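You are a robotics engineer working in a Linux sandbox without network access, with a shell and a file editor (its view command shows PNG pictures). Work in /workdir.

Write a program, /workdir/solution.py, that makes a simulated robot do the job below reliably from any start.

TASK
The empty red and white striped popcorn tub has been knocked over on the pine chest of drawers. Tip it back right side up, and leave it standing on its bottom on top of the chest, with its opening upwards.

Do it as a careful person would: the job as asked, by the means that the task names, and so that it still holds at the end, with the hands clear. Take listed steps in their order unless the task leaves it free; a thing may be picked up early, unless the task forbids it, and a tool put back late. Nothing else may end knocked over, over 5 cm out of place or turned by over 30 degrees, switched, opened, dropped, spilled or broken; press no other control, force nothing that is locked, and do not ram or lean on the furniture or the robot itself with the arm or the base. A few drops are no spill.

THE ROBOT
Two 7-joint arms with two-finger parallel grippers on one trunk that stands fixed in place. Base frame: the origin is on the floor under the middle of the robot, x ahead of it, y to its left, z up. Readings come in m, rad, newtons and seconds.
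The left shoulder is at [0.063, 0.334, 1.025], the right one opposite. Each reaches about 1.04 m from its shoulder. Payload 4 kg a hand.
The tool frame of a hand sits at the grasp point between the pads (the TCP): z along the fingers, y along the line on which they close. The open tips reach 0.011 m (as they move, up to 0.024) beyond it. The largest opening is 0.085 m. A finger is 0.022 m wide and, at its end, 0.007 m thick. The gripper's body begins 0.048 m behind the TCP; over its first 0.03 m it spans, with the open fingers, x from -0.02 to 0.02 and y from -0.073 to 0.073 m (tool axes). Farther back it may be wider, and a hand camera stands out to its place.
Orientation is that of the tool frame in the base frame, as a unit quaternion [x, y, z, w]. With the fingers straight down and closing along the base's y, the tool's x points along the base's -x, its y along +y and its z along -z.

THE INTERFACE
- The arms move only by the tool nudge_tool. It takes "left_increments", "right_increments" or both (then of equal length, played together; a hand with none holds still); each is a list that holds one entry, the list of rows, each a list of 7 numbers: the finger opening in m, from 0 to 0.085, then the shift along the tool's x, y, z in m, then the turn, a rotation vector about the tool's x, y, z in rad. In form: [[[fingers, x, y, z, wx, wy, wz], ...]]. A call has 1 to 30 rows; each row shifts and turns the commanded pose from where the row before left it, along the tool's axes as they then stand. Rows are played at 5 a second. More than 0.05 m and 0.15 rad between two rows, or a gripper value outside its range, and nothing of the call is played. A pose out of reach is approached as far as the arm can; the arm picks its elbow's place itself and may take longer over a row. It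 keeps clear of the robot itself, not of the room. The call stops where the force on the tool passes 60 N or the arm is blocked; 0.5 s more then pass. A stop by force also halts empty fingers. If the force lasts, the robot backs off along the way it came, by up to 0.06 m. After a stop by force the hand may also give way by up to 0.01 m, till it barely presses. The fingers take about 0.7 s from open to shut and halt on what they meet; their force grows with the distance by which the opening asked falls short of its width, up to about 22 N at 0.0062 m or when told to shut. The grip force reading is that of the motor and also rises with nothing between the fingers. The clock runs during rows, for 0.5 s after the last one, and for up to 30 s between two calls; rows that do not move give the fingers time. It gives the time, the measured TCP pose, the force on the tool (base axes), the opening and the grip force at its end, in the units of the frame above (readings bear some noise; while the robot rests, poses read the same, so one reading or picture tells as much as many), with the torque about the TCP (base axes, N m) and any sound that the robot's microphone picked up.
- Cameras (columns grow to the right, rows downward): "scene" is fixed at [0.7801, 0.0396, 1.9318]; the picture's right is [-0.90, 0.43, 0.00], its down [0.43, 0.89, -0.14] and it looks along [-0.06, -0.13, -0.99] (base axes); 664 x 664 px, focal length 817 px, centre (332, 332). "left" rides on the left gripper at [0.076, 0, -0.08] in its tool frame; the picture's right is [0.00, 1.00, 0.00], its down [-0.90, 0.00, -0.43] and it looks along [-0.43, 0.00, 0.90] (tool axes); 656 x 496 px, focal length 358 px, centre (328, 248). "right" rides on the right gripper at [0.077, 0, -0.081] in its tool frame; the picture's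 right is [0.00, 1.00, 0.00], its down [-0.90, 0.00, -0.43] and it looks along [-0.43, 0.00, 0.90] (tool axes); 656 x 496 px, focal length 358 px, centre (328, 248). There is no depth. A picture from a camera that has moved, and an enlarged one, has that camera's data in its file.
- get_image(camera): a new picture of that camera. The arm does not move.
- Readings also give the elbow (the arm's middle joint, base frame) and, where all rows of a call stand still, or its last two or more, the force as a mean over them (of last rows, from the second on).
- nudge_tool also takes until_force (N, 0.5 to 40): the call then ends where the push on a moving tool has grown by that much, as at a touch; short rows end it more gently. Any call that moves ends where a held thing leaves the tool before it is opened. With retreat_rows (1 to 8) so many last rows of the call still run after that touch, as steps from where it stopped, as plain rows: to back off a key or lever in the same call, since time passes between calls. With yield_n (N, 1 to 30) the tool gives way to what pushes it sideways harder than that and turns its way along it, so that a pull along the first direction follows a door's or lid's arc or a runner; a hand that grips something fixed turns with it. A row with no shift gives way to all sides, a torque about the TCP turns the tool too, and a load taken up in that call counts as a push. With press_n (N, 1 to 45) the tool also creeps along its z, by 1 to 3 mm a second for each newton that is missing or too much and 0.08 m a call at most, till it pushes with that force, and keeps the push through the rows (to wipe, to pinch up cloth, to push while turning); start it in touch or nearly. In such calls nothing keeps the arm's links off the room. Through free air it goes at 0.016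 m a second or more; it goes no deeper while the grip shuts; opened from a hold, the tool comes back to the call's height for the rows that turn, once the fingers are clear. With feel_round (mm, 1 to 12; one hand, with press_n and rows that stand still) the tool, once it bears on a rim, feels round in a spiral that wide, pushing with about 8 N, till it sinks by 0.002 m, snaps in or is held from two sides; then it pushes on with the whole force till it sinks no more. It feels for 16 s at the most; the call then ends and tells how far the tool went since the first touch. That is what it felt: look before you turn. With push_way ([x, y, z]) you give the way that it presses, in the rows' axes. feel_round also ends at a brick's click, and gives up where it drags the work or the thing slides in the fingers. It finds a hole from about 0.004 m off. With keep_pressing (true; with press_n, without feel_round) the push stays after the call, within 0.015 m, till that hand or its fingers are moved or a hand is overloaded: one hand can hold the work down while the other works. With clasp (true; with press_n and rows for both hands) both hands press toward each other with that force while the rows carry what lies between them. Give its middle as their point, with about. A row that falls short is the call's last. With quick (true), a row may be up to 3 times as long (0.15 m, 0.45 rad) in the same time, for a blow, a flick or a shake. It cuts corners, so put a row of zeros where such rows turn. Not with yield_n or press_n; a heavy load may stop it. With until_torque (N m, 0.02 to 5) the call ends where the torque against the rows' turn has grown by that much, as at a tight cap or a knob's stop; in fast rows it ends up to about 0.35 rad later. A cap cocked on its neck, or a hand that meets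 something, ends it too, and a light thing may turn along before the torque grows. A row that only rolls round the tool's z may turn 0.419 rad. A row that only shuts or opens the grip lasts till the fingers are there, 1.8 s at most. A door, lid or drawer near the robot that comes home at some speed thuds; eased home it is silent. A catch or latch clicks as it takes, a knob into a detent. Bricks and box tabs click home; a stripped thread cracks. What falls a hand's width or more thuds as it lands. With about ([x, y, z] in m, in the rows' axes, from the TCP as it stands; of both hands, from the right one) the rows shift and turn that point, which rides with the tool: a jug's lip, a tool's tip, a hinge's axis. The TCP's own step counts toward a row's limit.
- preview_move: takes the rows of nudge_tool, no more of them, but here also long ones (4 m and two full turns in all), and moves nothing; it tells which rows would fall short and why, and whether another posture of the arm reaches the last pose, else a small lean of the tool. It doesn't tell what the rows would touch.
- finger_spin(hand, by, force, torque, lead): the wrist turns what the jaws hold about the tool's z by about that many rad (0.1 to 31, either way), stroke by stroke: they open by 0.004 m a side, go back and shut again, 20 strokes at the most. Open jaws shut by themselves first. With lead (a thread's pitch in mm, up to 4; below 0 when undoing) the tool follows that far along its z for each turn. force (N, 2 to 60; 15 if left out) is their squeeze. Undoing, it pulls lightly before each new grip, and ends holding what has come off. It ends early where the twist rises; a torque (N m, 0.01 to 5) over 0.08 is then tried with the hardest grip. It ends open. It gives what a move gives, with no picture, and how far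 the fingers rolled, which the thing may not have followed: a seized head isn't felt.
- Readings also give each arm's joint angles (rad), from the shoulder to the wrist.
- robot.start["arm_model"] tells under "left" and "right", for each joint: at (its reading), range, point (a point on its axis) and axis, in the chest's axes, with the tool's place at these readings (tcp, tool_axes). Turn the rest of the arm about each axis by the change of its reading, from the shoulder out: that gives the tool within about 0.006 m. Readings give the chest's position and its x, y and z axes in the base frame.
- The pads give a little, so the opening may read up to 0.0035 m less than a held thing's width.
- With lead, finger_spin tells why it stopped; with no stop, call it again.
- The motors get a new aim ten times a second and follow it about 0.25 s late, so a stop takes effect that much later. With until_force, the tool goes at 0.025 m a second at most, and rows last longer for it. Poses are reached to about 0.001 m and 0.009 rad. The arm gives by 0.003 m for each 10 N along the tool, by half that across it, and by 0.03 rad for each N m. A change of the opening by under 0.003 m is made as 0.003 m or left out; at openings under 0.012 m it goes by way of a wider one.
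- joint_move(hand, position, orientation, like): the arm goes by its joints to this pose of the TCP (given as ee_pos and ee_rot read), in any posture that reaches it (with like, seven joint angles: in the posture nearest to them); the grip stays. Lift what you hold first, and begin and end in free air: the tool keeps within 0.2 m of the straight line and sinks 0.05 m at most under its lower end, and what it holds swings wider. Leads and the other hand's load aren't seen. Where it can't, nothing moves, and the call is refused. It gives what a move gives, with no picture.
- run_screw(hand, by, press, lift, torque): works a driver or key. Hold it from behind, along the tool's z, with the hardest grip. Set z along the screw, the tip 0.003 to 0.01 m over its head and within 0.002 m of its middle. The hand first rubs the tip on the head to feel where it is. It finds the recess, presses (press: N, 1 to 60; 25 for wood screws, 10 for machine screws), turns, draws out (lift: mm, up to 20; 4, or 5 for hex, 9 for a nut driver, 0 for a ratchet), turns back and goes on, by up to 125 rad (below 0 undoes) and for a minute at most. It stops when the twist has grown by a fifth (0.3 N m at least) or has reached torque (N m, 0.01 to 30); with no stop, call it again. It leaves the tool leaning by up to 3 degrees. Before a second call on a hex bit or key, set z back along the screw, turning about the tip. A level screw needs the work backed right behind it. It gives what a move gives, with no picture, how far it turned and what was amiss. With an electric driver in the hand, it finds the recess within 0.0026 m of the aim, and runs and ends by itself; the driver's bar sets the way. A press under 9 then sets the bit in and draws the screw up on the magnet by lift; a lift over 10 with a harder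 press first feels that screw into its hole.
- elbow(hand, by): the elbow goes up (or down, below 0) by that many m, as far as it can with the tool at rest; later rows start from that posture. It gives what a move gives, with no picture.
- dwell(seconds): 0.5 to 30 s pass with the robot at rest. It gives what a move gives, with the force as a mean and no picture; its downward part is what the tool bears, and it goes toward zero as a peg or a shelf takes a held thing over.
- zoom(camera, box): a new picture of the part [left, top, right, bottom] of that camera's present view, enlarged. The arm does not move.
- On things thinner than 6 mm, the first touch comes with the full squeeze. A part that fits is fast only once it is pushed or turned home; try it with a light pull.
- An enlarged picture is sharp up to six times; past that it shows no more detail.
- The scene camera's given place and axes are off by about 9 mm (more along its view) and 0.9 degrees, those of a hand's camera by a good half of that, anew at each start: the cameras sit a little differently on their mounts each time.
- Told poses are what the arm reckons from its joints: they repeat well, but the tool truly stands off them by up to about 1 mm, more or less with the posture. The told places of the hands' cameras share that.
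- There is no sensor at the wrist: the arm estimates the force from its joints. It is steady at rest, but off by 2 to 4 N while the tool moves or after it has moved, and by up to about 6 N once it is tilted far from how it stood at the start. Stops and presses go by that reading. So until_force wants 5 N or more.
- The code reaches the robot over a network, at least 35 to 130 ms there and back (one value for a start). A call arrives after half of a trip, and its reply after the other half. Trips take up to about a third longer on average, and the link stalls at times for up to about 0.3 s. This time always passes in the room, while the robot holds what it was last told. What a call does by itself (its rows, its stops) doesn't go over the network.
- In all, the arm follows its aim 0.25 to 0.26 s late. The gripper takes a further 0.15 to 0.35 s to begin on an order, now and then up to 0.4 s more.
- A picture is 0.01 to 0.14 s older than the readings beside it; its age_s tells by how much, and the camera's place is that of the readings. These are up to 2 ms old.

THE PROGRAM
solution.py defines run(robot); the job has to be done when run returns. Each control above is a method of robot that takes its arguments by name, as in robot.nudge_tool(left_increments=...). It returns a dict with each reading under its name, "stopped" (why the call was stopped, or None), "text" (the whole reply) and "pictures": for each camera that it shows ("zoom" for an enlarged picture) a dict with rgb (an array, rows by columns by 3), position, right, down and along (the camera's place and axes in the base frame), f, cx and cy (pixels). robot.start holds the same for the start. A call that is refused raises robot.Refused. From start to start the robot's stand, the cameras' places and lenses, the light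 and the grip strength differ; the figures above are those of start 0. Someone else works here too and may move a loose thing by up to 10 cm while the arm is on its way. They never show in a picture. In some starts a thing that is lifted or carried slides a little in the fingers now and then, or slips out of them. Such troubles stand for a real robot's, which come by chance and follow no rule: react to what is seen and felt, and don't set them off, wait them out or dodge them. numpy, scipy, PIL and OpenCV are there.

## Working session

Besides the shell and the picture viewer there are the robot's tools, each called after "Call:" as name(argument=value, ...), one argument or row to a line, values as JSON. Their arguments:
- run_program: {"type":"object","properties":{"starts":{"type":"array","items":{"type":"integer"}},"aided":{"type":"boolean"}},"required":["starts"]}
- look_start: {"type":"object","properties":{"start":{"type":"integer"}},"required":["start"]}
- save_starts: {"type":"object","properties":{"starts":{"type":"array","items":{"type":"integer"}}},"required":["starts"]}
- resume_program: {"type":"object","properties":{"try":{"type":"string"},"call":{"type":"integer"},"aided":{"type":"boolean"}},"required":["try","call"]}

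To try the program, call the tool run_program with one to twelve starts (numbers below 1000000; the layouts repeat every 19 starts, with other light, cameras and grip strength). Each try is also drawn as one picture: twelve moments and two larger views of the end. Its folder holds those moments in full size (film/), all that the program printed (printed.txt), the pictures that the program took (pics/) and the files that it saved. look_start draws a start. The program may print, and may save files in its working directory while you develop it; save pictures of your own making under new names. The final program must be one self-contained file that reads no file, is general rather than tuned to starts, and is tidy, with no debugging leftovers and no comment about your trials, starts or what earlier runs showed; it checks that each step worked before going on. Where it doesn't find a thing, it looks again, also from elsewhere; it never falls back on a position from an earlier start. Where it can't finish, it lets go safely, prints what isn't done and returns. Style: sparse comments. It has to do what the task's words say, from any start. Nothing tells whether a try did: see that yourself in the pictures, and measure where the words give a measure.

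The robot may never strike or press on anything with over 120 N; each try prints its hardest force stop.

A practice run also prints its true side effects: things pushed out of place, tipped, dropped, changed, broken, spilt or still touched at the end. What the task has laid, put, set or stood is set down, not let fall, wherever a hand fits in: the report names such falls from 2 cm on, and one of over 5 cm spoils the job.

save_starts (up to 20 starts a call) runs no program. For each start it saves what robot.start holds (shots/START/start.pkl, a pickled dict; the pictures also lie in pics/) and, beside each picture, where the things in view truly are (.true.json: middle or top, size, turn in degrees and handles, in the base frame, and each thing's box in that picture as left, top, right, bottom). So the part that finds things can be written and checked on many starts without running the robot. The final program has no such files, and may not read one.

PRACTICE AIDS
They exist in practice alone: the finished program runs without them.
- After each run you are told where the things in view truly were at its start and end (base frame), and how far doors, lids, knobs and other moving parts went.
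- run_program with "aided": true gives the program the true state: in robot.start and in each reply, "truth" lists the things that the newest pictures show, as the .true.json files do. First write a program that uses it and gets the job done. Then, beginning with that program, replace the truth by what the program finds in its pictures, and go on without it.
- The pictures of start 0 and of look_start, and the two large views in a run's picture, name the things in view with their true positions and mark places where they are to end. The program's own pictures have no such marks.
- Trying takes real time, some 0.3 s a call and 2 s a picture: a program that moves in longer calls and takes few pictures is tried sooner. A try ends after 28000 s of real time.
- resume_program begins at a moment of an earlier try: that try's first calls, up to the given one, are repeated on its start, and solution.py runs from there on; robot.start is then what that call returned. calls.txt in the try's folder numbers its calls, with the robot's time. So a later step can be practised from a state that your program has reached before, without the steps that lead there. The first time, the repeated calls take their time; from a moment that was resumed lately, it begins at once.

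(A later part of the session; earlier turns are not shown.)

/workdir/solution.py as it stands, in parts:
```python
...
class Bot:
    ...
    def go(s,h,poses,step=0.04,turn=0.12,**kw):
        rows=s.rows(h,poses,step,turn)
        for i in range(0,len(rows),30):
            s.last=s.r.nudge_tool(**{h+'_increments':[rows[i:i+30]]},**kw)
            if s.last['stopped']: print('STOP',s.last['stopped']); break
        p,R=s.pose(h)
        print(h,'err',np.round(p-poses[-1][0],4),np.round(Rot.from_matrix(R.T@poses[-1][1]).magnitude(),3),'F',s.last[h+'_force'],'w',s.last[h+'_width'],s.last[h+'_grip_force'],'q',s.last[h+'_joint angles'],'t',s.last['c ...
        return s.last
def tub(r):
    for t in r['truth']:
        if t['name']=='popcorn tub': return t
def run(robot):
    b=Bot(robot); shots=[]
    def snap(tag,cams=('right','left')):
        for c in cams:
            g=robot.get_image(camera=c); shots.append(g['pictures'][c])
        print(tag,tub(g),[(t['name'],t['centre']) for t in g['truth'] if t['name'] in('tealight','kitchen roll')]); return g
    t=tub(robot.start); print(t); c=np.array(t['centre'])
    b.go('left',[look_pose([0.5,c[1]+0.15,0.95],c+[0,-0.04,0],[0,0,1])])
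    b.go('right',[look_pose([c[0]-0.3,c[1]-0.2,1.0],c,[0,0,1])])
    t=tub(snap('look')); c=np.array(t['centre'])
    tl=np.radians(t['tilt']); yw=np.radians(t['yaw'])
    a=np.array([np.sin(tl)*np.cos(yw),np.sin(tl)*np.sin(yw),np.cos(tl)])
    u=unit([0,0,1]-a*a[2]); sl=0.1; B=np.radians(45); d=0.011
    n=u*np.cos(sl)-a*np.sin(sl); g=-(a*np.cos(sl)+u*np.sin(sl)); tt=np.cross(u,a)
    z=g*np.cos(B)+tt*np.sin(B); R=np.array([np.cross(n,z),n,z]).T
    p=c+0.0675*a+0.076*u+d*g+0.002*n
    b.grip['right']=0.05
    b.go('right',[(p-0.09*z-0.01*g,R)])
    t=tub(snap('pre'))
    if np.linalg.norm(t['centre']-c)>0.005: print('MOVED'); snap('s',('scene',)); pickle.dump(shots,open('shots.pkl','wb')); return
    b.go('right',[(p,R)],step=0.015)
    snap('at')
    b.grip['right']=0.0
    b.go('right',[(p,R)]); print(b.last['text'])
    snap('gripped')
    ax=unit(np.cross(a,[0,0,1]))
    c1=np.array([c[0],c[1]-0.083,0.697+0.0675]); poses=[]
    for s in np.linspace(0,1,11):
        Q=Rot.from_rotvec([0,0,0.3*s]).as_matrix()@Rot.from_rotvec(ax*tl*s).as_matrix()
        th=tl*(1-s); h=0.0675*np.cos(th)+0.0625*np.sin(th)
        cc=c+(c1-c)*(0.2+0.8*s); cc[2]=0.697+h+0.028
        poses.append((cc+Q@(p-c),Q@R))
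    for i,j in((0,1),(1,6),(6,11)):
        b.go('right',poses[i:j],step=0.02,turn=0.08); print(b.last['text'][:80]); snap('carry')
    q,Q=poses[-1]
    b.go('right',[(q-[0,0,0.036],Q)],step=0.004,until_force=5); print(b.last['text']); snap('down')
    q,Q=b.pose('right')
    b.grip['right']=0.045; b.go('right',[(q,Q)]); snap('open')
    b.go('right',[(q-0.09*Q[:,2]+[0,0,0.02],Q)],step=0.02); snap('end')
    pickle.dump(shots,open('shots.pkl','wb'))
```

View /workdir/v/s.png

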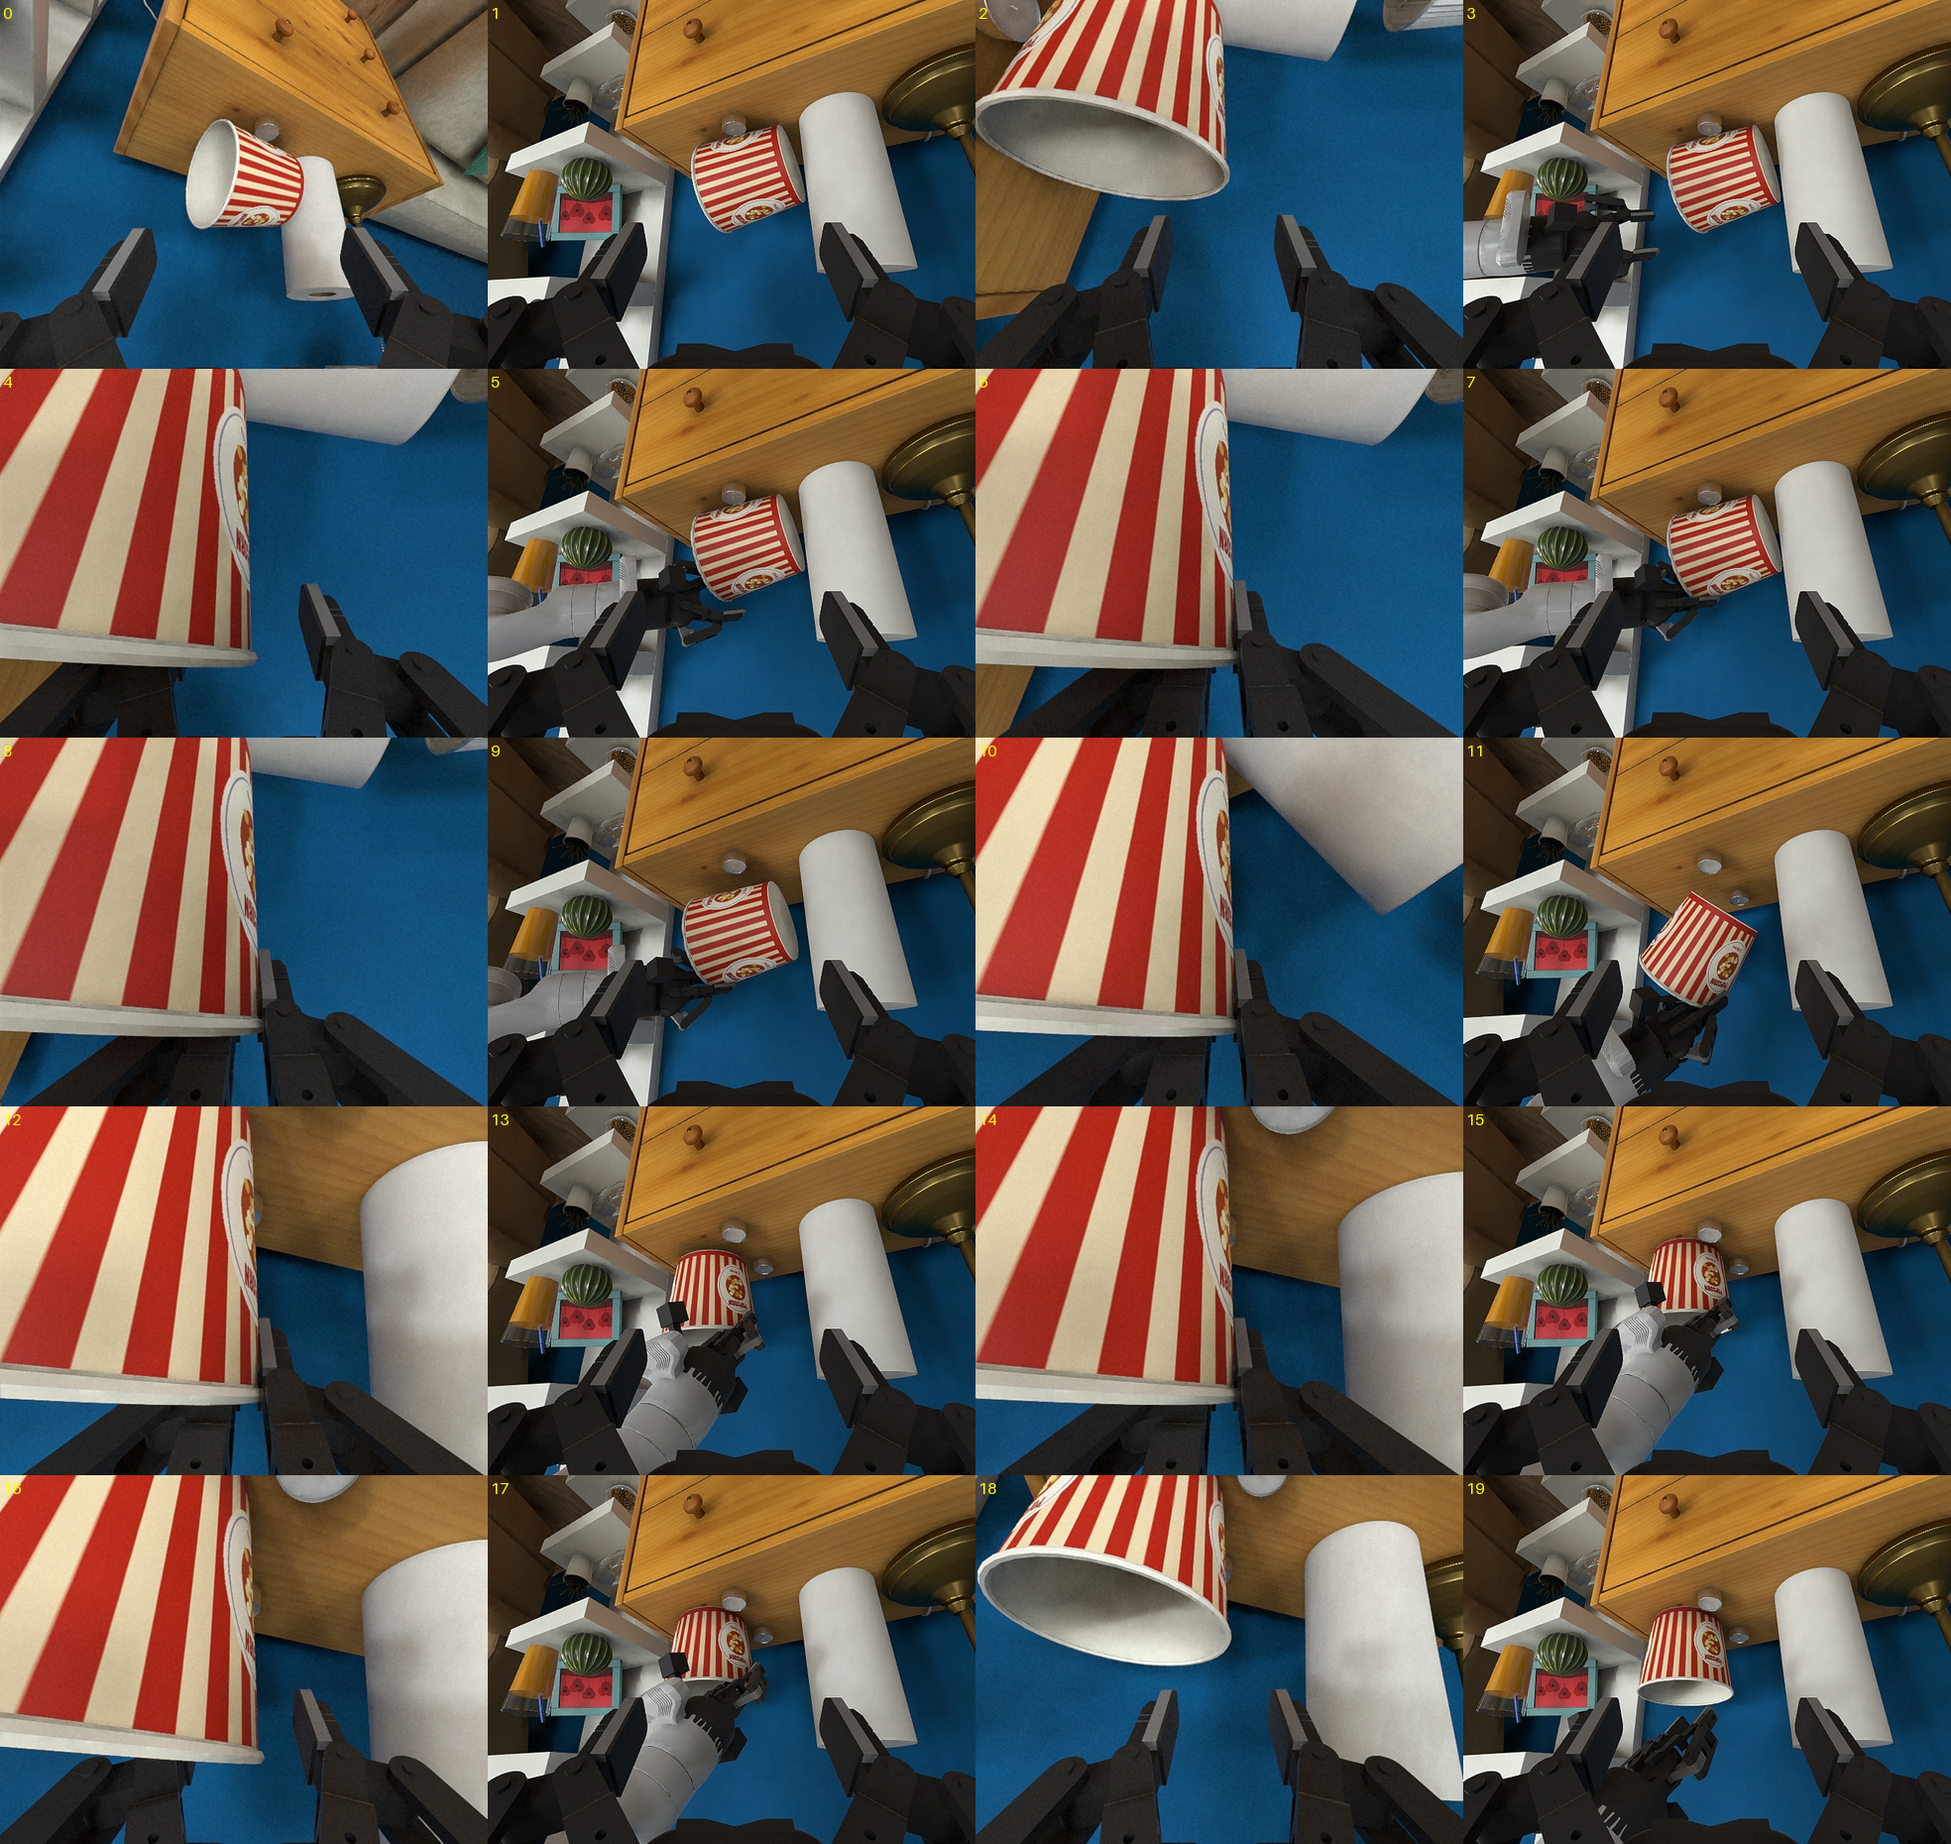

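```bash
cd /workdir; python3 - <<'EOF'
s=open('solution.py').read()
s=s.replace("def snap(tag,cams=('right','left')):","def snap(tag,cams=('left',)):")
s=s.replace("print(tag,tub(g),[(t['name'],t['centre']) for t in g['truth'] if t['name'] in('tealight','kitchen roll')])","print('@',tag,[tub(g)[k] for k in('centre','yaw','tilt')],[t['centre'][:2] for t in g['truth'] if t['name'] in('tealight','kitchen roll')],b.last['right_width'],b.last['clock'])")
s=s.replace("print(b.last['text']);","").replace("; print(b.last['text'])\n","\n").replace("print(b.last['text'][:80]);","")
s=s.replace("    snap('at')\n","").replace("; snap('open')","")
s=s.replace("        print(h,'err'","        if 0: print(h,'err'")
s=s.replace("t=tub(robot.start); print(t);","t=tub(robot.start); print('@ start',t['centre']);")
open('solution.py','w').write(s)
EOF
cp solution.py dev/aided1.py
```

```text
(no output)
```

Call:
run_program(
  starts=[1,2,3,4,5,6,7,8,9,10,11,12],
  aided=true,
)

```text
start 1: the program ran to its end; ended at 24 s after 19 calls; force stops 0; side effects: none; picture: runs/004_start1/film.png
truly, at the start (base frame, m): popcorn tub middle [0.87, -0.027, 0.769], turned -90.0 degrees; pine chest top top [0.872, 0.088, 0.697], turned -90.0 degrees
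truly, at the end (base frame, m): popcorn tub middle [0.87, -0.108, 0.765], turned -73.0 degrees; pine chest top top [0.872, 0.088, 0.697], turned -90.0 degrees; tealight middle [0.805, -0.03, 0.705], turned -90.0 degrees; kitchen roll middle [0.87, 0.115, 0.812], turned -90.0 degrees; tealight middle [0.935, -0.03, 0.705], turned -90.0 degrees; lamp pull chain middle [0.868, 0.235, 0.954], slid to -0.0 (shut 0.0, open 0.02); table lamp middle [0.872, 0.253, 0.935], turned -90.0 degrees; top chest drawer middle [0.822, 0.088, 0.563], slid to 0.0 (shut 0.0, open 0.19); table lamp shade middle [0.872, 0.27, 1.117], turned to -0.0 degrees (shut 0.0, open 360.0); maraca middle [0.834, -0.464, 0.999], turned -81.0 degrees; ceramic cactus ornament middle [0.835, -0.421, 0.71], turned -90.0 degrees
truly, parts that move: lamp pull chain slides from 0 (shut) to 20 (open) mm: -0 at the start, -0 to -0 on the way, -0 at the end; table lamp shade turns from 0 (shut) to 360 (open) degrees: -0 at the start, -0 to -0 on the way, -0 at the end; top chest drawer slides from 0 (shut) to 190 (open) mm: 0 at the start, 0 to 0 on the way, 0 at the end
@ start [0.87, -0.027, 0.769]
@ look [[0.87, -0.027, 0.769], -90.0, 83] [[0.87, 0.115], [0.805, -0.03], [0.935, -0.03]] 0.0851 4.5
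@ pre [[0.87, -0.027, 0.769], -90.0, 83] [[0.805, -0.03], [0.935, -0.03], [0.87, 0.115]] 0.0504 7.9
@ gripped [[0.871, -0.025, 0.771], -85.0, 83] [[0.805, -0.03], [0.935, -0.03], [0.87, 0.115]] 0.0077 11.2
@ carry [[0.871, -0.043, 0.799], -86.0, 83] [[0.935, -0.03], [0.805, -0.03], [0.87, 0.115]] 0.008 12.3
@ carry [[0.87, -0.075, 0.818], -80.0, 42] [[0.87, 0.115], [0.805, -0.03], [0.935, -0.03]] 0.0077 15.1
@ carry [[0.87, -0.108, 0.79], -73.0, 1] [[0.805, -0.03], [0.87, 0.115], [0.935, -0.03]] 0.0077 17.9
STOP stopped in row 9 (right hand): the force on the tool changed by as much as was asked; the commanded pose now lies on the row's line, as far along as the tool got
@ down [[0.871, -0.107, 0.765], -73.0, 0] [[0.805, -0.03], [0.935, -0.03], [0.87, 0.115]] 0.0077 20.7
@ end [[0.87, -0.108, 0.765], -73.0, 0] [[0.805, -0.03], [0.87, 0.115], [0.935, -0.03]] 0.0451 23.9

start 2: the program ran to its end; ended at 25 s after 19 calls; force stops 0; side effects: none; picture: runs/004_start2/film.png
truly, at the start (base frame, m): popcorn tub middle [0.92, -0.077, 0.769], turned -90.0 degrees; pine chest top top [0.922, 0.038, 0.697], turned -90.0 degrees
truly, at the end (base frame, m): popcorn tub middle [0.923, -0.156, 0.765], turned -70.0 degrees; pine chest top top [0.922, 0.038, 0.697], turned -90.0 degrees; tealight middle [0.855, -0.08, 0.705], turned -90.0 degrees; kitchen roll middle [0.92, 0.065, 0.812], turned -90.0 degrees; tealight middle [0.985, -0.08, 0.705], turned -90.0 degrees; lamp pull chain middle [0.918, 0.185, 0.954], slid to -0.0 (shut 0.0, open 0.02); table lamp middle [0.922, 0.203, 0.935], turned -90.0 degrees; top chest drawer middle [0.872, 0.038, 0.563], slid to 0.0 (shut 0.0, open 0.19); table lamp shade middle [0.922, 0.219, 1.117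], turned to -0.0 degrees (shut 0.0, open 360.0); maraca middle [0.884, -0.514, 0.999], turned -81.0 degrees; ceramic cactus ornament middle [0.885, -0.471, 0.71], turned -90.0 degrees
truly, parts that move: table lamp shade turns from 0 (shut) to 360 (open) degrees: -0 at the start, -0 to -0 on the way, -0 at the end; lamp pull chain slides from 0 (shut) to 20 (open) mm: -0 at the start, -0 to -0 on the way, -0 at the end; top chest drawer slides from 0 (shut) to 190 (open) mm: 0 at the start, 0 to 0 on the way, 0 at the end
@ start [0.92, -0.077, 0.769]
@ look [[0.92, -0.077, 0.769], -90.0, 83] [[0.855, -0.08], [0.92, 0.065], [0.985, -0.08]] 0.0853 4.9
@ pre [[0.92, -0.077, 0.769], -90.0, 83] [[0.855, -0.08], [0.985, -0.08], [0.92, 0.065]] 0.0504 8.1
@ gripped [[0.92, -0.076, 0.771], -87.0, 83] [[0.855, -0.08], [0.985, -0.08], [0.92, 0.065]] 0.0081 11.3
@ carry [[0.923, -0.091, 0.798], -77.0, 84] [[0.855, -0.08], [0.985, -0.08], [0.92, 0.065]] 0.0075 12.5
@ carry [[0.924, -0.124, 0.818], -80.0, 42] [[0.92, 0.065], [0.855, -0.08], [0.985, -0.08]] 0.0075 15.2
@ carry [[0.922, -0.156, 0.791], -72.0, 2] [[0.855, -0.08], [0.92, 0.065], [0.985, -0.08]] 0.0075 17.8
STOP stopped in row 10 (right hand): the force on the tool changed by as much as was asked; the commanded pose now lies on the row's line, as far along as the tool got
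@ down [[0.922, -0.155, 0.766], -72.0, 2] [[0.855, -0.08], [0.985, -0.08], [0.92, 0.065]] 0.0075 20.6
@ end [[0.923, -0.156, 0.765], -70.0, 0] [[0.855, -0.08], [0.92, 0.065], [0.985, -0.08]] 0.0452 24.4

start 3: the program ran to its end; ended at 24 s after 19 calls; force stops 0; side effects: none; picture: runs/004_start3/film.png
truly, at the start (base frame, m): popcorn tub middle [0.87, -0.127, 0.769], turned -90.0 degrees
truly, at the end (base frame, m): popcorn tub middle [0.87, -0.207, 0.765], turned -72.0 degrees; pine chest top top [0.871, -0.012, 0.697], turned -90.0 degrees; tealight middle [0.805, -0.13, 0.705], turned -90.0 degrees; kitchen roll middle [0.87, 0.015, 0.812], turned -90.0 degrees; tealight middle [0.935, -0.13, 0.705], turned -90.0 degrees; lamp pull chain middle [0.868, 0.135, 0.954], slid to -0.0 (shut 0.0, open 0.02); table lamp middle [0.872, 0.153, 0.935], turned -90.0 degrees; top chest drawer middle [0.822, -0.012, 0.563], slid to 0.0 (shut 0.0, open 0.19); table lamp shade middle [0.872, 0.169, 1.117], turned to -0.0 degrees (shut 0.0, open 360.0); maraca middle [0.834, -0.564, 0.999], turned -81.0 degrees; ceramic cactus ornament middle [0.835, -0.521, 0.71], turned -90.0 degrees
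truly, parts that move: lamp pull chain slides from 0 (shut) to 20 (open) mm: -0 at the start, -0 to -0 on the way, -0 at the end; table lamp shade turns from 0 (shut) to 360 (open) degrees: -0 at the start, -0 to -0 on the way, -0 at the end; top chest drawer slides from 0 (shut) to 190 (open) mm: 0 at the start, 0 to 0 on the way, 0 at the end
@ start [0.87, -0.127, 0.769]
@ look [[0.87, -0.127, 0.769], -90.0, 83] [[0.87, 0.015], [0.805, -0.13]] 0.0852 6.0
@ pre [[0.87, -0.127, 0.769], -90.0, 83] [[0.805, -0.13], [0.87, 0.015]] 0.0504 9.2
@ gripped [[0.871, -0.125, 0.772], -79.0, 83] [[0.805, -0.13], [0.87, 0.015]] 0.0076 12.5
@ carry [[0.871, -0.143, 0.796], -78.0, 83] [[0.805, -0.13], [0.87, 0.015]] 0.0076 13.5
@ carry [[0.87, -0.174, 0.819], -80.0, 42] [[0.87, 0.015], [0.805, -0.13], [0.935, -0.13]] 0.0076 16.1
@ carry [[0.871, -0.207, 0.79], -72.0, 1] [[0.805, -0.13], [0.87, 0.015], [0.935, -0.13]] 0.0076 18.9
STOP stopped in row 9 (right hand): the force on the tool changed by as much as was asked; the commanded pose now lies on the row's line, as far along as the tool got
@ down [[0.871, -0.206, 0.765], -72.0, 0] [[0.805, -0.13], [0.935, -0.13], [0.87, 0.015]] 0.0076 21.3
@ end [[0.87, -0.207, 0.765], -72.0, 0] [[0.805, -0.13], [0.87, 0.015], [0.935, -0.13]] 0.0448 24.4

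start 4: the program ran to its end; ended at 27 s after 19 calls; force stops 0; side effects: none; picture: runs/004_start4/film.png
truly, at the start (base frame, m): popcorn tub middle [0.87, -0.027, 0.769], turned -90.0 degrees; pine chest top top [0.872, 0.088, 0.697], turned -90.0 degrees
truly, at the end (base frame, m): popcorn tub middle [0.871, -0.109, 0.765], turned -73.0 degrees; pine chest top top [0.872, 0.088, 0.697], turned -90.0 degrees; tealight middle [0.805, -0.03, 0.705], turned -90.0 degrees; kitchen roll middle [0.87, 0.115, 0.812], turned -90.0 degrees; tealight middle [0.935, -0.03, 0.705], turned -90.0 degrees; table lamp middle [0.872, 0.253, 0.935], turned -90.0 degrees; top chest drawer middle [0.822, 0.088, 0.563], slid to 0.0 (shut 0.0, open 0.19); table lamp shade middle [0.872, 0.269, 1.117], turned to -0.0 degrees (shut 0.0, open 360.0); maraca middle [0.834, -0.464, 0.999], turned -81.0 degrees; ceramic cactus ornament middle [0.835, -0.421, 0.71], turned -90.0 degrees
truly, parts that move: table lamp shade turns from 0 (shut) to 360 (open) degrees: -0 at the start, -0 to -0 on the way, -0 at the end; top chest drawer slides from 0 (shut) to 190 (open) mm: 0 at the start, 0 to 0 on the way, 0 at the end
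@ start [0.87, -0.027, 0.769]
@ look [[0.87, -0.027, 0.769], -90.0, 83] [[0.87, 0.115], [0.805, -0.03]] 0.0852 5.1
@ pre [[0.87, -0.027, 0.769], -90.0, 83] [[0.805, -0.03], [0.87, 0.115]] 0.0504 8.6
@ gripped [[0.871, -0.024, 0.772], -76.0, 83] [[0.805, -0.03], [0.87, 0.115]] 0.0072 12.1
@ carry [[0.871, -0.042, 0.798], -77.0, 83] [[0.805, -0.03], [0.87, 0.115]] 0.0076 13.3
@ carry [[0.871, -0.073, 0.818], -79.0, 42] [[0.87, 0.115], [0.805, -0.03], [0.935, -0.03]] 0.0076 16.1
@ carry [[0.87, -0.107, 0.788], -71.0, 1] [[0.805, -0.03], [0.87, 0.115], [0.935, -0.03]] 0.0076 19.7
STOP stopped in row 9 (right hand): the force on the tool changed by as much as was asked; the commanded pose now lies on the row's line, as far along as the tool got
@ down [[0.871, -0.107, 0.765], -71.0, 1] [[0.805, -0.03], [0.935, -0.03], [0.87, 0.115]] 0.0076 22.2
@ end [[0.871, -0.109, 0.765], -73.0, 0] [[0.805, -0.03], [0.87, 0.115], [0.935, -0.03]] 0.0456 26.4

start 5: the program ran to its end; ended at 27 s after 19 calls; force stops 0; side effects: none; picture: runs/004_start5/film.png
truly, at the start (base frame, m): popcorn tub middle [0.92, -0.077, 0.769], turned -90.0 degrees
truly, at the end (base frame, m): popcorn tub middle [0.92, -0.157, 0.765], turned -73.0 degrees; pine chest top top [0.922, 0.038, 0.697], turned -90.0 degrees; tealight middle [0.855, -0.08, 0.705], turned -90.0 degrees; kitchen roll middle [0.92, 0.065, 0.812], turned -90.0 degrees; tealight middle [0.985, -0.08, 0.705], turned -90.0 degrees; lamp pull chain middle [0.918, 0.185, 0.954], slid to -0.0 (shut 0.0, open 0.02); table lamp middle [0.922, 0.203, 0.935], turned -90.0 degrees; top chest drawer middle [0.872, 0.038, 0.563], slid to 0.0 (shut 0.0, open 0.19); maraca middle [0.884, -0.514, 0.999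], turned -81.0 degrees; table lamp shade middle [0.922, 0.219, 1.117], turned to -0.0 degrees (shut 0.0, open 360.0); ceramic cactus ornament middle [0.885, -0.471, 0.71], turned -90.0 degrees
truly, parts that move: lamp pull chain slides from 0 (shut) to 20 (open) mm: -0 at the start, -0 to -0 on the way, -0 at the end; table lamp shade turns from 0 (shut) to 360 (open) degrees: -0 at the start, -0 to -0 on the way, -0 at the end; top chest drawer slides from 0 (shut) to 190 (open) mm: 0 at the start, 0 to 0 on the way, 0 at the end
@ start [0.92, -0.077, 0.769]
@ look [[0.92, -0.077, 0.769], -90.0, 83] [[0.855, -0.08], [0.92, 0.065]] 0.0852 6.7
@ pre [[0.92, -0.077, 0.769], -90.0, 83] [[0.855, -0.08], [0.92, 0.065]] 0.0504 10.6
@ gripped [[0.921, -0.076, 0.771], -83.0, 83] [[0.855, -0.08], [0.92, 0.065]] 0.0076 13.8
@ carry [[0.921, -0.093, 0.798], -89.0, 83] [[0.855, -0.08], [0.92, 0.065]] 0.008 14.8
@ carry [[0.922, -0.125, 0.819], -81.0, 42] [[0.92, 0.065], [0.855, -0.08], [0.985, -0.08]] 0.0076 17.6
@ carry [[0.919, -0.156, 0.79], -73.0, 1] [[0.855, -0.08], [0.92, 0.065], [0.985, -0.08]] 0.0076 20.9
STOP stopped in row 9 (right hand): the force on the tool changed by as much as was asked; the commanded pose now lies on the row's line, as far along as the tool got
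@ down [[0.92, -0.156, 0.765], -73.0, 0] [[0.855, -0.08], [0.985, -0.08], [0.92, 0.065]] 0.008 23.5
@ end [[0.92, -0.157, 0.765], -73.0, 0] [[0.855, -0.08], [0.92, 0.065], [0.985, -0.08]] 0.0448 27.3

start 6: the program ran to its end; ended at 24 s after 19 calls; force stops 0; side effects: none; picture: runs/004_start6/film.png
truly, at the start (base frame, m): popcorn tub middle [0.87, -0.127, 0.769], turned -90.0 degrees
truly, at the end (base frame, m): popcorn tub middle [0.87, -0.207, 0.765], turned -72.0 degrees; pine chest top top [0.871, -0.012, 0.697], turned -90.0 degrees; tealight middle [0.805, -0.13, 0.705], turned -90.0 degrees; kitchen roll middle [0.87, 0.015, 0.812], turned -90.0 degrees; tealight middle [0.935, -0.13, 0.705], turned -90.0 degrees; table lamp middle [0.872, 0.153, 0.935], turned -90.0 degrees; top chest drawer middle [0.822, -0.012, 0.563], slid to 0.0 (shut 0.0, open 0.19); table lamp shade middle [0.872, 0.169, 1.117], turned to -0.0 degrees (shut 0.0, open 360.0); maraca middle [0.834, -0.564, 0.999], turned -81.0 degrees; ceramic cactus ornament middle [0.835, -0.521, 0.71], turned -90.0 degrees
truly, parts that move: lamp pull chain slides from 0 (shut) to 20 (open) mm: -0 at the start, -0 to -0 on the way, -0 at the end; table lamp shade turns from 0 (shut) to 360 (open) degrees: -0 at the start, -0 to -0 on the way, -0 at the end; top chest drawer slides from 0 (shut) to 190 (open) mm: 0 at the start, 0 to 0 on the way, 0 at the end
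@ start [0.87, -0.127, 0.769]
@ look [[0.87, -0.127, 0.769], -90.0, 83] [[0.87, 0.015], [0.805, -0.13], [0.935, -0.13]] 0.0851 5.0
@ pre [[0.87, -0.127, 0.769], -90.0, 83] [[0.805, -0.13], [0.935, -0.13], [0.87, 0.015]] 0.0504 8.2
@ gripped [[0.871, -0.125, 0.772], -85.0, 83] [[0.805, -0.13], [0.935, -0.13], [0.87, 0.015]] 0.0077 11.6
@ carry [[0.871, -0.143, 0.797], -88.0, 83] [[0.805, -0.13], [0.935, -0.13], [0.87, 0.015]] 0.0079 12.6
@ carry [[0.87, -0.174, 0.818], -81.0, 42] [[0.87, 0.015], [0.805, -0.13], [0.935, -0.13]] 0.0077 15.2
@ carry [[0.871, -0.207, 0.791], -72.0, 0] [[0.805, -0.13], [0.87, 0.015], [0.935, -0.13]] 0.0077 18.0
STOP stopped in row 10 (right hand): the force on the tool changed by as much as was asked; the commanded pose now lies on the row's line, as far along as the tool got
@ down [[0.87, -0.207, 0.765], -72.0, 0] [[0.805, -0.13], [0.935, -0.13], [0.87, 0.015]] 0.0079 20.6
@ end [[0.87, -0.207, 0.765], -72.0, 0] [[0.805, -0.13], [0.87, 0.015], [0.935, -0.13]] 0.0449 23.5

start 7: the program ran to its end; ended at 26 s after 19 calls; force stops 0; side effects: none; picture: runs/004_start7/film.png
truly, at the start (base frame, m): popcorn tub middle [0.87, -0.027, 0.769], turned -90.0 degrees; pine chest top top [0.872, 0.088, 0.697], turned -90.0 degrees
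truly, at the end (base frame, m): popcorn tub middle [0.869, -0.106, 0.765], turned -73.0 degrees; pine chest top top [0.872, 0.088, 0.697], turned -90.0 degrees; tealight middle [0.805, -0.03, 0.705], turned -90.0 degrees; kitchen roll middle [0.87, 0.115, 0.812], turned -90.0 degrees; tealight middle [0.935, -0.03, 0.705], turned -90.0 degrees; lamp pull chain middle [0.868, 0.235, 0.954], slid to -0.0 (shut 0.0, open 0.02); table lamp middle [0.872, 0.253, 0.935], turned -90.0 degrees; top chest drawer middle [0.822, 0.088, 0.563], slid to 0.0 (shut 0.0, open 0.19); table lamp shade middle [0.872, 0.27, 1.117], turned to -0.0 degrees (shut 0.0, open 360.0); maraca middle [0.834, -0.464, 0.999], turned -81.0 degrees; ceramic cactus ornament middle [0.835, -0.421, 0.71], turned -90.0 degrees
truly, parts that move: lamp pull chain slides from 0 (shut) to 20 (open) mm: -0 at the start, -0 to -0 on the way, -0 at the end; table lamp shade turns from 0 (shut) to 360 (open) degrees: -0 at the start, -0 to -0 on the way, -0 at the end; top chest drawer slides from 0 (shut) to 190 (open) mm: 0 at the start, 0 to 0 on the way, 0 at the end
@ start [0.87, -0.027, 0.769]
@ look [[0.87, -0.027, 0.769], -90.0, 83] [[0.87, 0.115], [0.805, -0.03]] 0.0853 5.5
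@ pre [[0.87, -0.027, 0.769], -90.0, 83] [[0.805, -0.03], [0.87, 0.115]] 0.0504 8.8
@ gripped [[0.871, -0.025, 0.772], -79.0, 83] [[0.805, -0.03], [0.87, 0.115]] 0.0076 12.3
@ carry [[0.87, -0.042, 0.796], -85.0, 83] [[0.805, -0.03], [0.87, 0.115]] 0.0076 13.3
@ carry [[0.87, -0.074, 0.818], -80.0, 42] [[0.87, 0.115], [0.805, -0.03], [0.935, -0.03]] 0.0076 16.7
@ carry [[0.87, -0.107, 0.793], -72.0, 1] [[0.805, -0.03], [0.87, 0.115], [0.935, -0.03]] 0.0076 19.4
STOP stopped in row 10 (right hand): the force on the tool changed by as much as was asked; the commanded pose now lies on the row's line, as far along as the tool got
@ down [[0.87, -0.106, 0.765], -72.0, 0] [[0.805, -0.03], [0.935, -0.03], [0.87, 0.115]] 0.0076 22.1
@ end [[0.869, -0.106, 0.765], -73.0, 0] [[0.805, -0.03], [0.87, 0.115], [0.935, -0.03]] 0.0447 26.1

start 8: the program ran to its end; ended at 27 s after 19 calls; force stops 0; side effects: none; picture: runs/004_start8/film.png
truly, at the start (base frame, m): popcorn tub middle [0.92, -0.077, 0.769], turned -90.0 degrees
truly, at the end (base frame, m): popcorn tub middle [0.92, -0.157, 0.765], turned -72.0 degrees; pine chest top top [0.922, 0.038, 0.697], turned -90.0 degrees; tealight middle [0.855, -0.08, 0.705], turned -90.0 degrees; kitchen roll middle [0.92, 0.065, 0.812], turned -90.0 degrees; tealight middle [0.985, -0.08, 0.705], turned -90.0 degrees; lamp pull chain middle [0.918, 0.185, 0.954], slid to -0.0 (shut 0.0, open 0.02); table lamp middle [0.922, 0.203, 0.935], turned -90.0 degrees; top chest drawer middle [0.872, 0.038, 0.563], slid to 0.0 (shut 0.0, open 0.19); maraca middle [0.884, -0.514, 0.999], turned -81.0 degrees; table lamp shade middle [0.922, 0.219, 1.117], turned to -0.0 degrees (shut 0.0, open 360.0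); ceramic cactus ornament middle [0.885, -0.471, 0.71], turned -90.0 degrees
truly, parts that move: lamp pull chain slides from 0 (shut) to 20 (open) mm: -0 at the start, -0 to -0 on the way, -0 at the end; table lamp shade turns from 0 (shut) to 360 (open) degrees: -0 at the start, -0 to -0 on the way, -0 at the end; top chest drawer slides from 0 (shut) to 190 (open) mm: 0 at the start, 0 to 0 on the way, 0 at the end
@ start [0.92, -0.077, 0.769]
@ look [[0.92, -0.077, 0.769], -90.0, 83] [[0.855, -0.08], [0.92, 0.065]] 0.0851 6.5
@ pre [[0.92, -0.077, 0.769], -90.0, 83] [[0.855, -0.08], [0.92, 0.065]] 0.0504 9.8
@ gripped [[0.92, -0.077, 0.771], -81.0, 83] [[0.855, -0.08], [0.92, 0.065]] 0.0077 13.9
@ carry [[0.92, -0.093, 0.798], -83.0, 83] [[0.855, -0.08], [0.92, 0.065]] 0.008 15.0
@ carry [[0.92, -0.123, 0.817], -81.0, 42] [[0.92, 0.065], [0.855, -0.08], [0.985, -0.08]] 0.008 18.3
@ carry [[0.919, -0.158, 0.793], -72.0, 1] [[0.855, -0.08], [0.92, 0.065], [0.985, -0.08]] 0.008 21.3
STOP stopped in row 10 (right hand): the force on the tool changed by as much as was asked; the commanded pose now lies on the row's line, as far along as the tool got
@ down [[0.921, -0.157, 0.765], -72.0, 0] [[0.855, -0.08], [0.985, -0.08], [0.92, 0.065]] 0.008 24.0
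@ end [[0.92, -0.157, 0.765], -72.0, 0] [[0.855, -0.08], [0.92, 0.065], [0.985, -0.08]] 0.0448 27.3

start 9: the program ran to its end; ended at 24 s after 19 calls; force stops 0; side effects: none; picture: runs/004_start9/film.png
truly, at the start (base frame, m): popcorn tub middle [0.87, -0.127, 0.769], turned -90.0 degrees; pine chest top top [0.871, -0.012, 0.697], turned -90.0 degrees; table lamp shade middle [0.872, 0.169, 1.117], turned to -0.0 degrees (shut 0.0, open 360.0)
truly, at the end (base frame, m): popcorn tub middle [0.87, -0.207, 0.765], turned -71.0 degrees; pine chest top top [0.871, -0.012, 0.697], turned -90.0 degrees; tealight middle [0.805, -0.13, 0.705], turned -90.0 degrees; kitchen roll middle [0.87, 0.015, 0.812], turned -90.0 degrees; tealight middle [0.935, -0.13, 0.705], turned -90.0 degrees; table lamp middle [0.872, 0.153, 0.935], turned -90.0 degrees; top chest drawer middle [0.822, -0.012, 0.563], slid to 0.0 (shut 0.0, open 0.19); table lamp shade middle [0.872, 0.169, 1.117], turned to -0.0 degrees (shut 0.0, open 360.0); maraca middle [0.834, -0.564, 0.999], turned -81.0 degrees; ceramic cactus ornament middle [0.835, -0.521, 0.71], turned -90.0 degrees
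truly, parts that move: table lamp shade turns from 0 (shut) to 360 (open) degrees: -0 at the start, -0 to -0 on the way, -0 at the end; lamp pull chain slides from 0 (shut) to 20 (open) mm: -0 at the start, -0 to -0 on the way, -0 at the end; top chest drawer slides from 0 (shut) to 190 (open) mm: 0 at the start, 0 to 0 on the way, 0 at the end
@ start [0.87, -0.127, 0.769]
@ look [[0.87, -0.127, 0.769], -90.0, 83] [[0.87, 0.015], [0.805, -0.13], [0.935, -0.13]] 0.085 4.9
@ pre [[0.87, -0.127, 0.769], -90.0, 83] [[0.805, -0.13], [0.935, -0.13], [0.87, 0.015]] 0.0503 8.3
@ gripped [[0.87, -0.126, 0.772], -77.0, 83] [[0.805, -0.13], [0.935, -0.13], [0.87, 0.015]] 0.0074 12.0
@ carry [[0.872, -0.142, 0.798], -79.0, 83] [[0.935, -0.13], [0.805, -0.13], [0.87, 0.015]] 0.0074 13.1
@ carry [[0.87, -0.174, 0.818], -80.0, 42] [[0.87, 0.015], [0.805, -0.13], [0.935, -0.13]] 0.0074 15.8
@ carry [[0.872, -0.206, 0.791], -71.0, 0] [[0.805, -0.13], [0.87, 0.015], [0.935, -0.13]] 0.0074 18.5
STOP stopped in row 9 (right hand): the force on the tool changed by as much as was asked; the commanded pose now lies on the row's line, as far along as the tool got
@ down [[0.87, -0.207, 0.765], -71.0, 0] [[0.805, -0.13], [0.935, -0.13], [0.87, 0.015]] 0.0074 21.0
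@ end [[0.87, -0.207, 0.765], -71.0, 0] [[0.805, -0.13], [0.87, 0.015], [0.935, -0.13]] 0.0456 24.3

start 10: the program ran to its end; ended at 26 s after 19 calls; force stops 0; side effects: none; picture: runs/004_start10/film.png
truly, at the start (base frame, m): popcorn tub middle [0.87, -0.027, 0.769], turned -90.0 degrees; pine chest top top [0.872, 0.088, 0.697], turned -90.0 degrees
truly, at the end (base frame, m): popcorn tub middle [0.874, -0.106, 0.765], turned -69.0 degrees; pine chest top top [0.872, 0.088, 0.697], turned -90.0 degrees; tealight middle [0.805, -0.03, 0.705], turned -90.0 degrees; kitchen roll middle [0.87, 0.115, 0.812], turned -90.0 degrees; tealight middle [0.935, -0.03, 0.705], turned -90.0 degrees; table lamp middle [0.872, 0.253, 0.935], turned -90.0 degrees; top chest drawer middle [0.822, 0.088, 0.563], slid to 0.0 (shut 0.0, open 0.19); table lamp shade middle [0.872, 0.269, 1.117], turned to -0.0 degrees (shut 0.0, open 360.0); maraca middle [0.834, -0.464, 0.999], turned -81.0 degrees; ceramic cactus ornament middle [0.835, -0.421, 0.71], turned -90.0 degrees
truly, parts that move: table lamp shade turns from 0 (shut) to 360 (open) degrees: -0 at the start, -0 to -0 on the way, -0 at the end; top chest drawer slides from 0 (shut) to 190 (open) mm: 0 at the start, 0 to 0 on the way, 0 at the end
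@ start [0.87, -0.027, 0.769]
@ look [[0.87, -0.027, 0.769], -90.0, 83] [[0.87, 0.115], [0.805, -0.03], [0.935, -0.03]] 0.0851 5.5
@ pre [[0.87, -0.027, 0.769], -90.0, 83] [[0.805, -0.03], [0.935, -0.03], [0.87, 0.115]] 0.0504 8.7
@ gripped [[0.871, -0.025, 0.771], -84.0, 84] [[0.805, -0.03], [0.935, -0.03], [0.87, 0.115]] 0.0076 12.2
@ carry [[0.87, -0.043, 0.798], -86.0, 83] [[0.805, -0.03], [0.935, -0.03], [0.87, 0.115]] 0.008 13.3
@ carry [[0.871, -0.074, 0.819], -81.0, 42] [[0.87, 0.115], [0.805, -0.03], [0.935, -0.03]] 0.008 16.0
@ carry [[0.87, -0.109, 0.79], -73.0, 0] [[0.805, -0.03], [0.87, 0.115], [0.935, -0.03]] 0.008 19.4
STOP stopped in row 9 (right hand): the force on the tool changed by as much as was asked; the commanded pose now lies on the row's line, as far along as the tool got
@ down [[0.873, -0.106, 0.767], -72.0, 2] [[0.805, -0.03], [0.935, -0.03], [0.87, 0.115]] 0.0076 22.0
@ end [[0.874, -0.106, 0.765], -69.0, 0] [[0.805, -0.03], [0.87, 0.115], [0.935, -0.03]] 0.0453 26.0

start 11: the program ran to its end; ended at 25 s after 19 calls; force stops 0; side effects: none; picture: runs/004_start11/film.png
truly, at the start (base frame, m): popcorn tub middle [0.92, -0.077, 0.769], turned -90.0 degrees; pine chest top top [0.922, 0.038, 0.697], turned -90.0 degrees
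truly, at the end (base frame, m): popcorn tub middle [0.92, -0.157, 0.765], turned -72.0 degrees; pine chest top top [0.922, 0.038, 0.697], turned -90.0 degrees; tealight middle [0.855, -0.08, 0.705], turned -90.0 degrees; kitchen roll middle [0.92, 0.065, 0.812], turned -90.0 degrees; tealight middle [0.985, -0.08, 0.705], turned -90.0 degrees; lamp pull chain middle [0.918, 0.185, 0.954], slid to -0.0 (shut 0.0, open 0.02); table lamp middle [0.922, 0.203, 0.935], turned -90.0 degrees; top chest drawer middle [0.872, 0.038, 0.563], slid to 0.0 (shut 0.0, open 0.19); maraca middle [0.884, -0.514, 0.999], turned -81.0 degrees; table lamp shade middle [0.922, 0.219, 1.117], turned to -0.0 degrees (shut 0.0, open 360.0); ceramic cactus ornament middle [0.885, -0.471, 0.71], turned -90.0 degrees
truly, parts that move: table lamp shade turns from 0 (shut) to 360 (open) degrees: -0 at the start, -0 to -0 on the way, -0 at the end; lamp pull chain slides from 0 (shut) to 20 (open) mm: -0 at the start, -0 to -0 on the way, -0 at the end; top chest drawer slides from 0 (shut) to 190 (open) mm: 0 at the start, 0 to 0 on the way, 0 at the end
@ start [0.92, -0.077, 0.769]
@ look [[0.92, -0.077, 0.769], -90.0, 83] [[0.855, -0.08], [0.92, 0.065], [0.985, -0.08]] 0.0853 5.3
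@ pre [[0.92, -0.077, 0.769], -90.0, 83] [[0.855, -0.08], [0.985, -0.08], [0.92, 0.065]] 0.0504 8.7
@ gripped [[0.921, -0.075, 0.772], -79.0, 83] [[0.985, -0.08], [0.855, -0.08], [0.92, 0.065]] 0.0076 12.3
@ carry [[0.921, -0.091, 0.797], -79.0, 83] [[0.985, -0.08], [0.855, -0.08], [0.92, 0.065]] 0.0076 13.5
@ carry [[0.92, -0.123, 0.818], -80.0, 42] [[0.92, 0.065], [0.855, -0.08], [0.985, -0.08]] 0.0076 16.3
@ carry [[0.92, -0.157, 0.791], -72.0, 1] [[0.855, -0.08], [0.92, 0.065], [0.985, -0.08]] 0.0076 19.1
STOP stopped in row 10 (right hand): the force on the tool changed by as much as was asked; the commanded pose now lies on the row's line, as far along as the tool got
@ down [[0.92, -0.156, 0.765], -72.0, 0] [[0.855, -0.08], [0.985, -0.08], [0.92, 0.065]] 0.0076 21.8
@ end [[0.92, -0.157, 0.765], -72.0, 0] [[0.855, -0.08], [0.92, 0.065], [0.985, -0.08]] 0.0456 25.2

start 12: the program ran to its end; ended at 27 s after 19 calls; force stops 0; side effects: none; picture: runs/004_start12/film.png
truly, at the start (base frame, m): popcorn tub middle [0.87, -0.127, 0.769], turned -90.0 degrees
truly, at the end (base frame, m): popcorn tub middle [0.872, -0.207, 0.765], turned -72.0 degrees; pine chest top top [0.871, -0.012, 0.697], turned -90.0 degrees; tealight middle [0.805, -0.13, 0.705], turned -90.0 degrees; kitchen roll middle [0.87, 0.015, 0.812], turned -90.0 degrees; tealight middle [0.935, -0.13, 0.705], turned -90.0 degrees; lamp pull chain middle [0.868, 0.135, 0.954], slid to -0.0 (shut 0.0, open 0.02); table lamp middle [0.872, 0.153, 0.935], turned -90.0 degrees; top chest drawer middle [0.822, -0.012, 0.563], slid to 0.0 (shut 0.0, open 0.19); table lamp shade middle [0.872, 0.169, 1.117], turned to -0.0 degrees (shut 0.0, open 360.0); maraca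 middle [0.834, -0.564, 0.999], turned -81.0 degrees; ceramic cactus ornament middle [0.835, -0.521, 0.71], turned -90.0 degrees
truly, parts that move: lamp pull chain slides from 0 (shut) to 20 (open) mm: -0 at the start, -0 to -0 on the way, -0 at the end; table lamp shade turns from 0 (shut) to 360 (open) degrees: -0 at the start, -0 to -0 on the way, -0 at the end; top chest drawer slides from 0 (shut) to 190 (open) mm: 0 at the start, 0 to 0 on the way, 0 at the end
@ start [0.87, -0.127, 0.769]
@ look [[0.87, -0.127, 0.769], -90.0, 83] [[0.87, 0.015], [0.805, -0.13], [0.935, -0.13]] 0.0853 7.0
@ pre [[0.87, -0.127, 0.769], -90.0, 83] [[0.805, -0.13], [0.935, -0.13], [0.87, 0.015]] 0.0504 10.3
@ gripped [[0.871, -0.125, 0.772], -80.0, 83] [[0.935, -0.13], [0.805, -0.13], [0.87, 0.015]] 0.0075 13.8
@ carry [[0.871, -0.142, 0.798], -85.0, 84] [[0.935, -0.13], [0.805, -0.13], [0.87, 0.015]] 0.0075 14.9
@ carry [[0.871, -0.174, 0.818], -80.0, 42] [[0.87, 0.015], [0.805, -0.13], [0.935, -0.13]] 0.0075 17.8
@ carry [[0.87, -0.207, 0.791], -72.0, 1] [[0.805, -0.13], [0.87, 0.015], [0.935, -0.13]] 0.0075 20.5
STOP stopped in row 10 (right hand): the force on the tool changed by as much as was asked; the commanded pose now lies on the row's line, as far along as the tool got
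@ down [[0.871, -0.207, 0.765], -72.0, 0] [[0.805, -0.13], [0.935, -0.13], [0.87, 0.015]] 0.0075 23.3
@ end [[0.872, -0.207, 0.765], -72.0, 0] [[0.805, -0.13], [0.87, 0.015], [0.935, -0.13]] 0.0452 26.6
```

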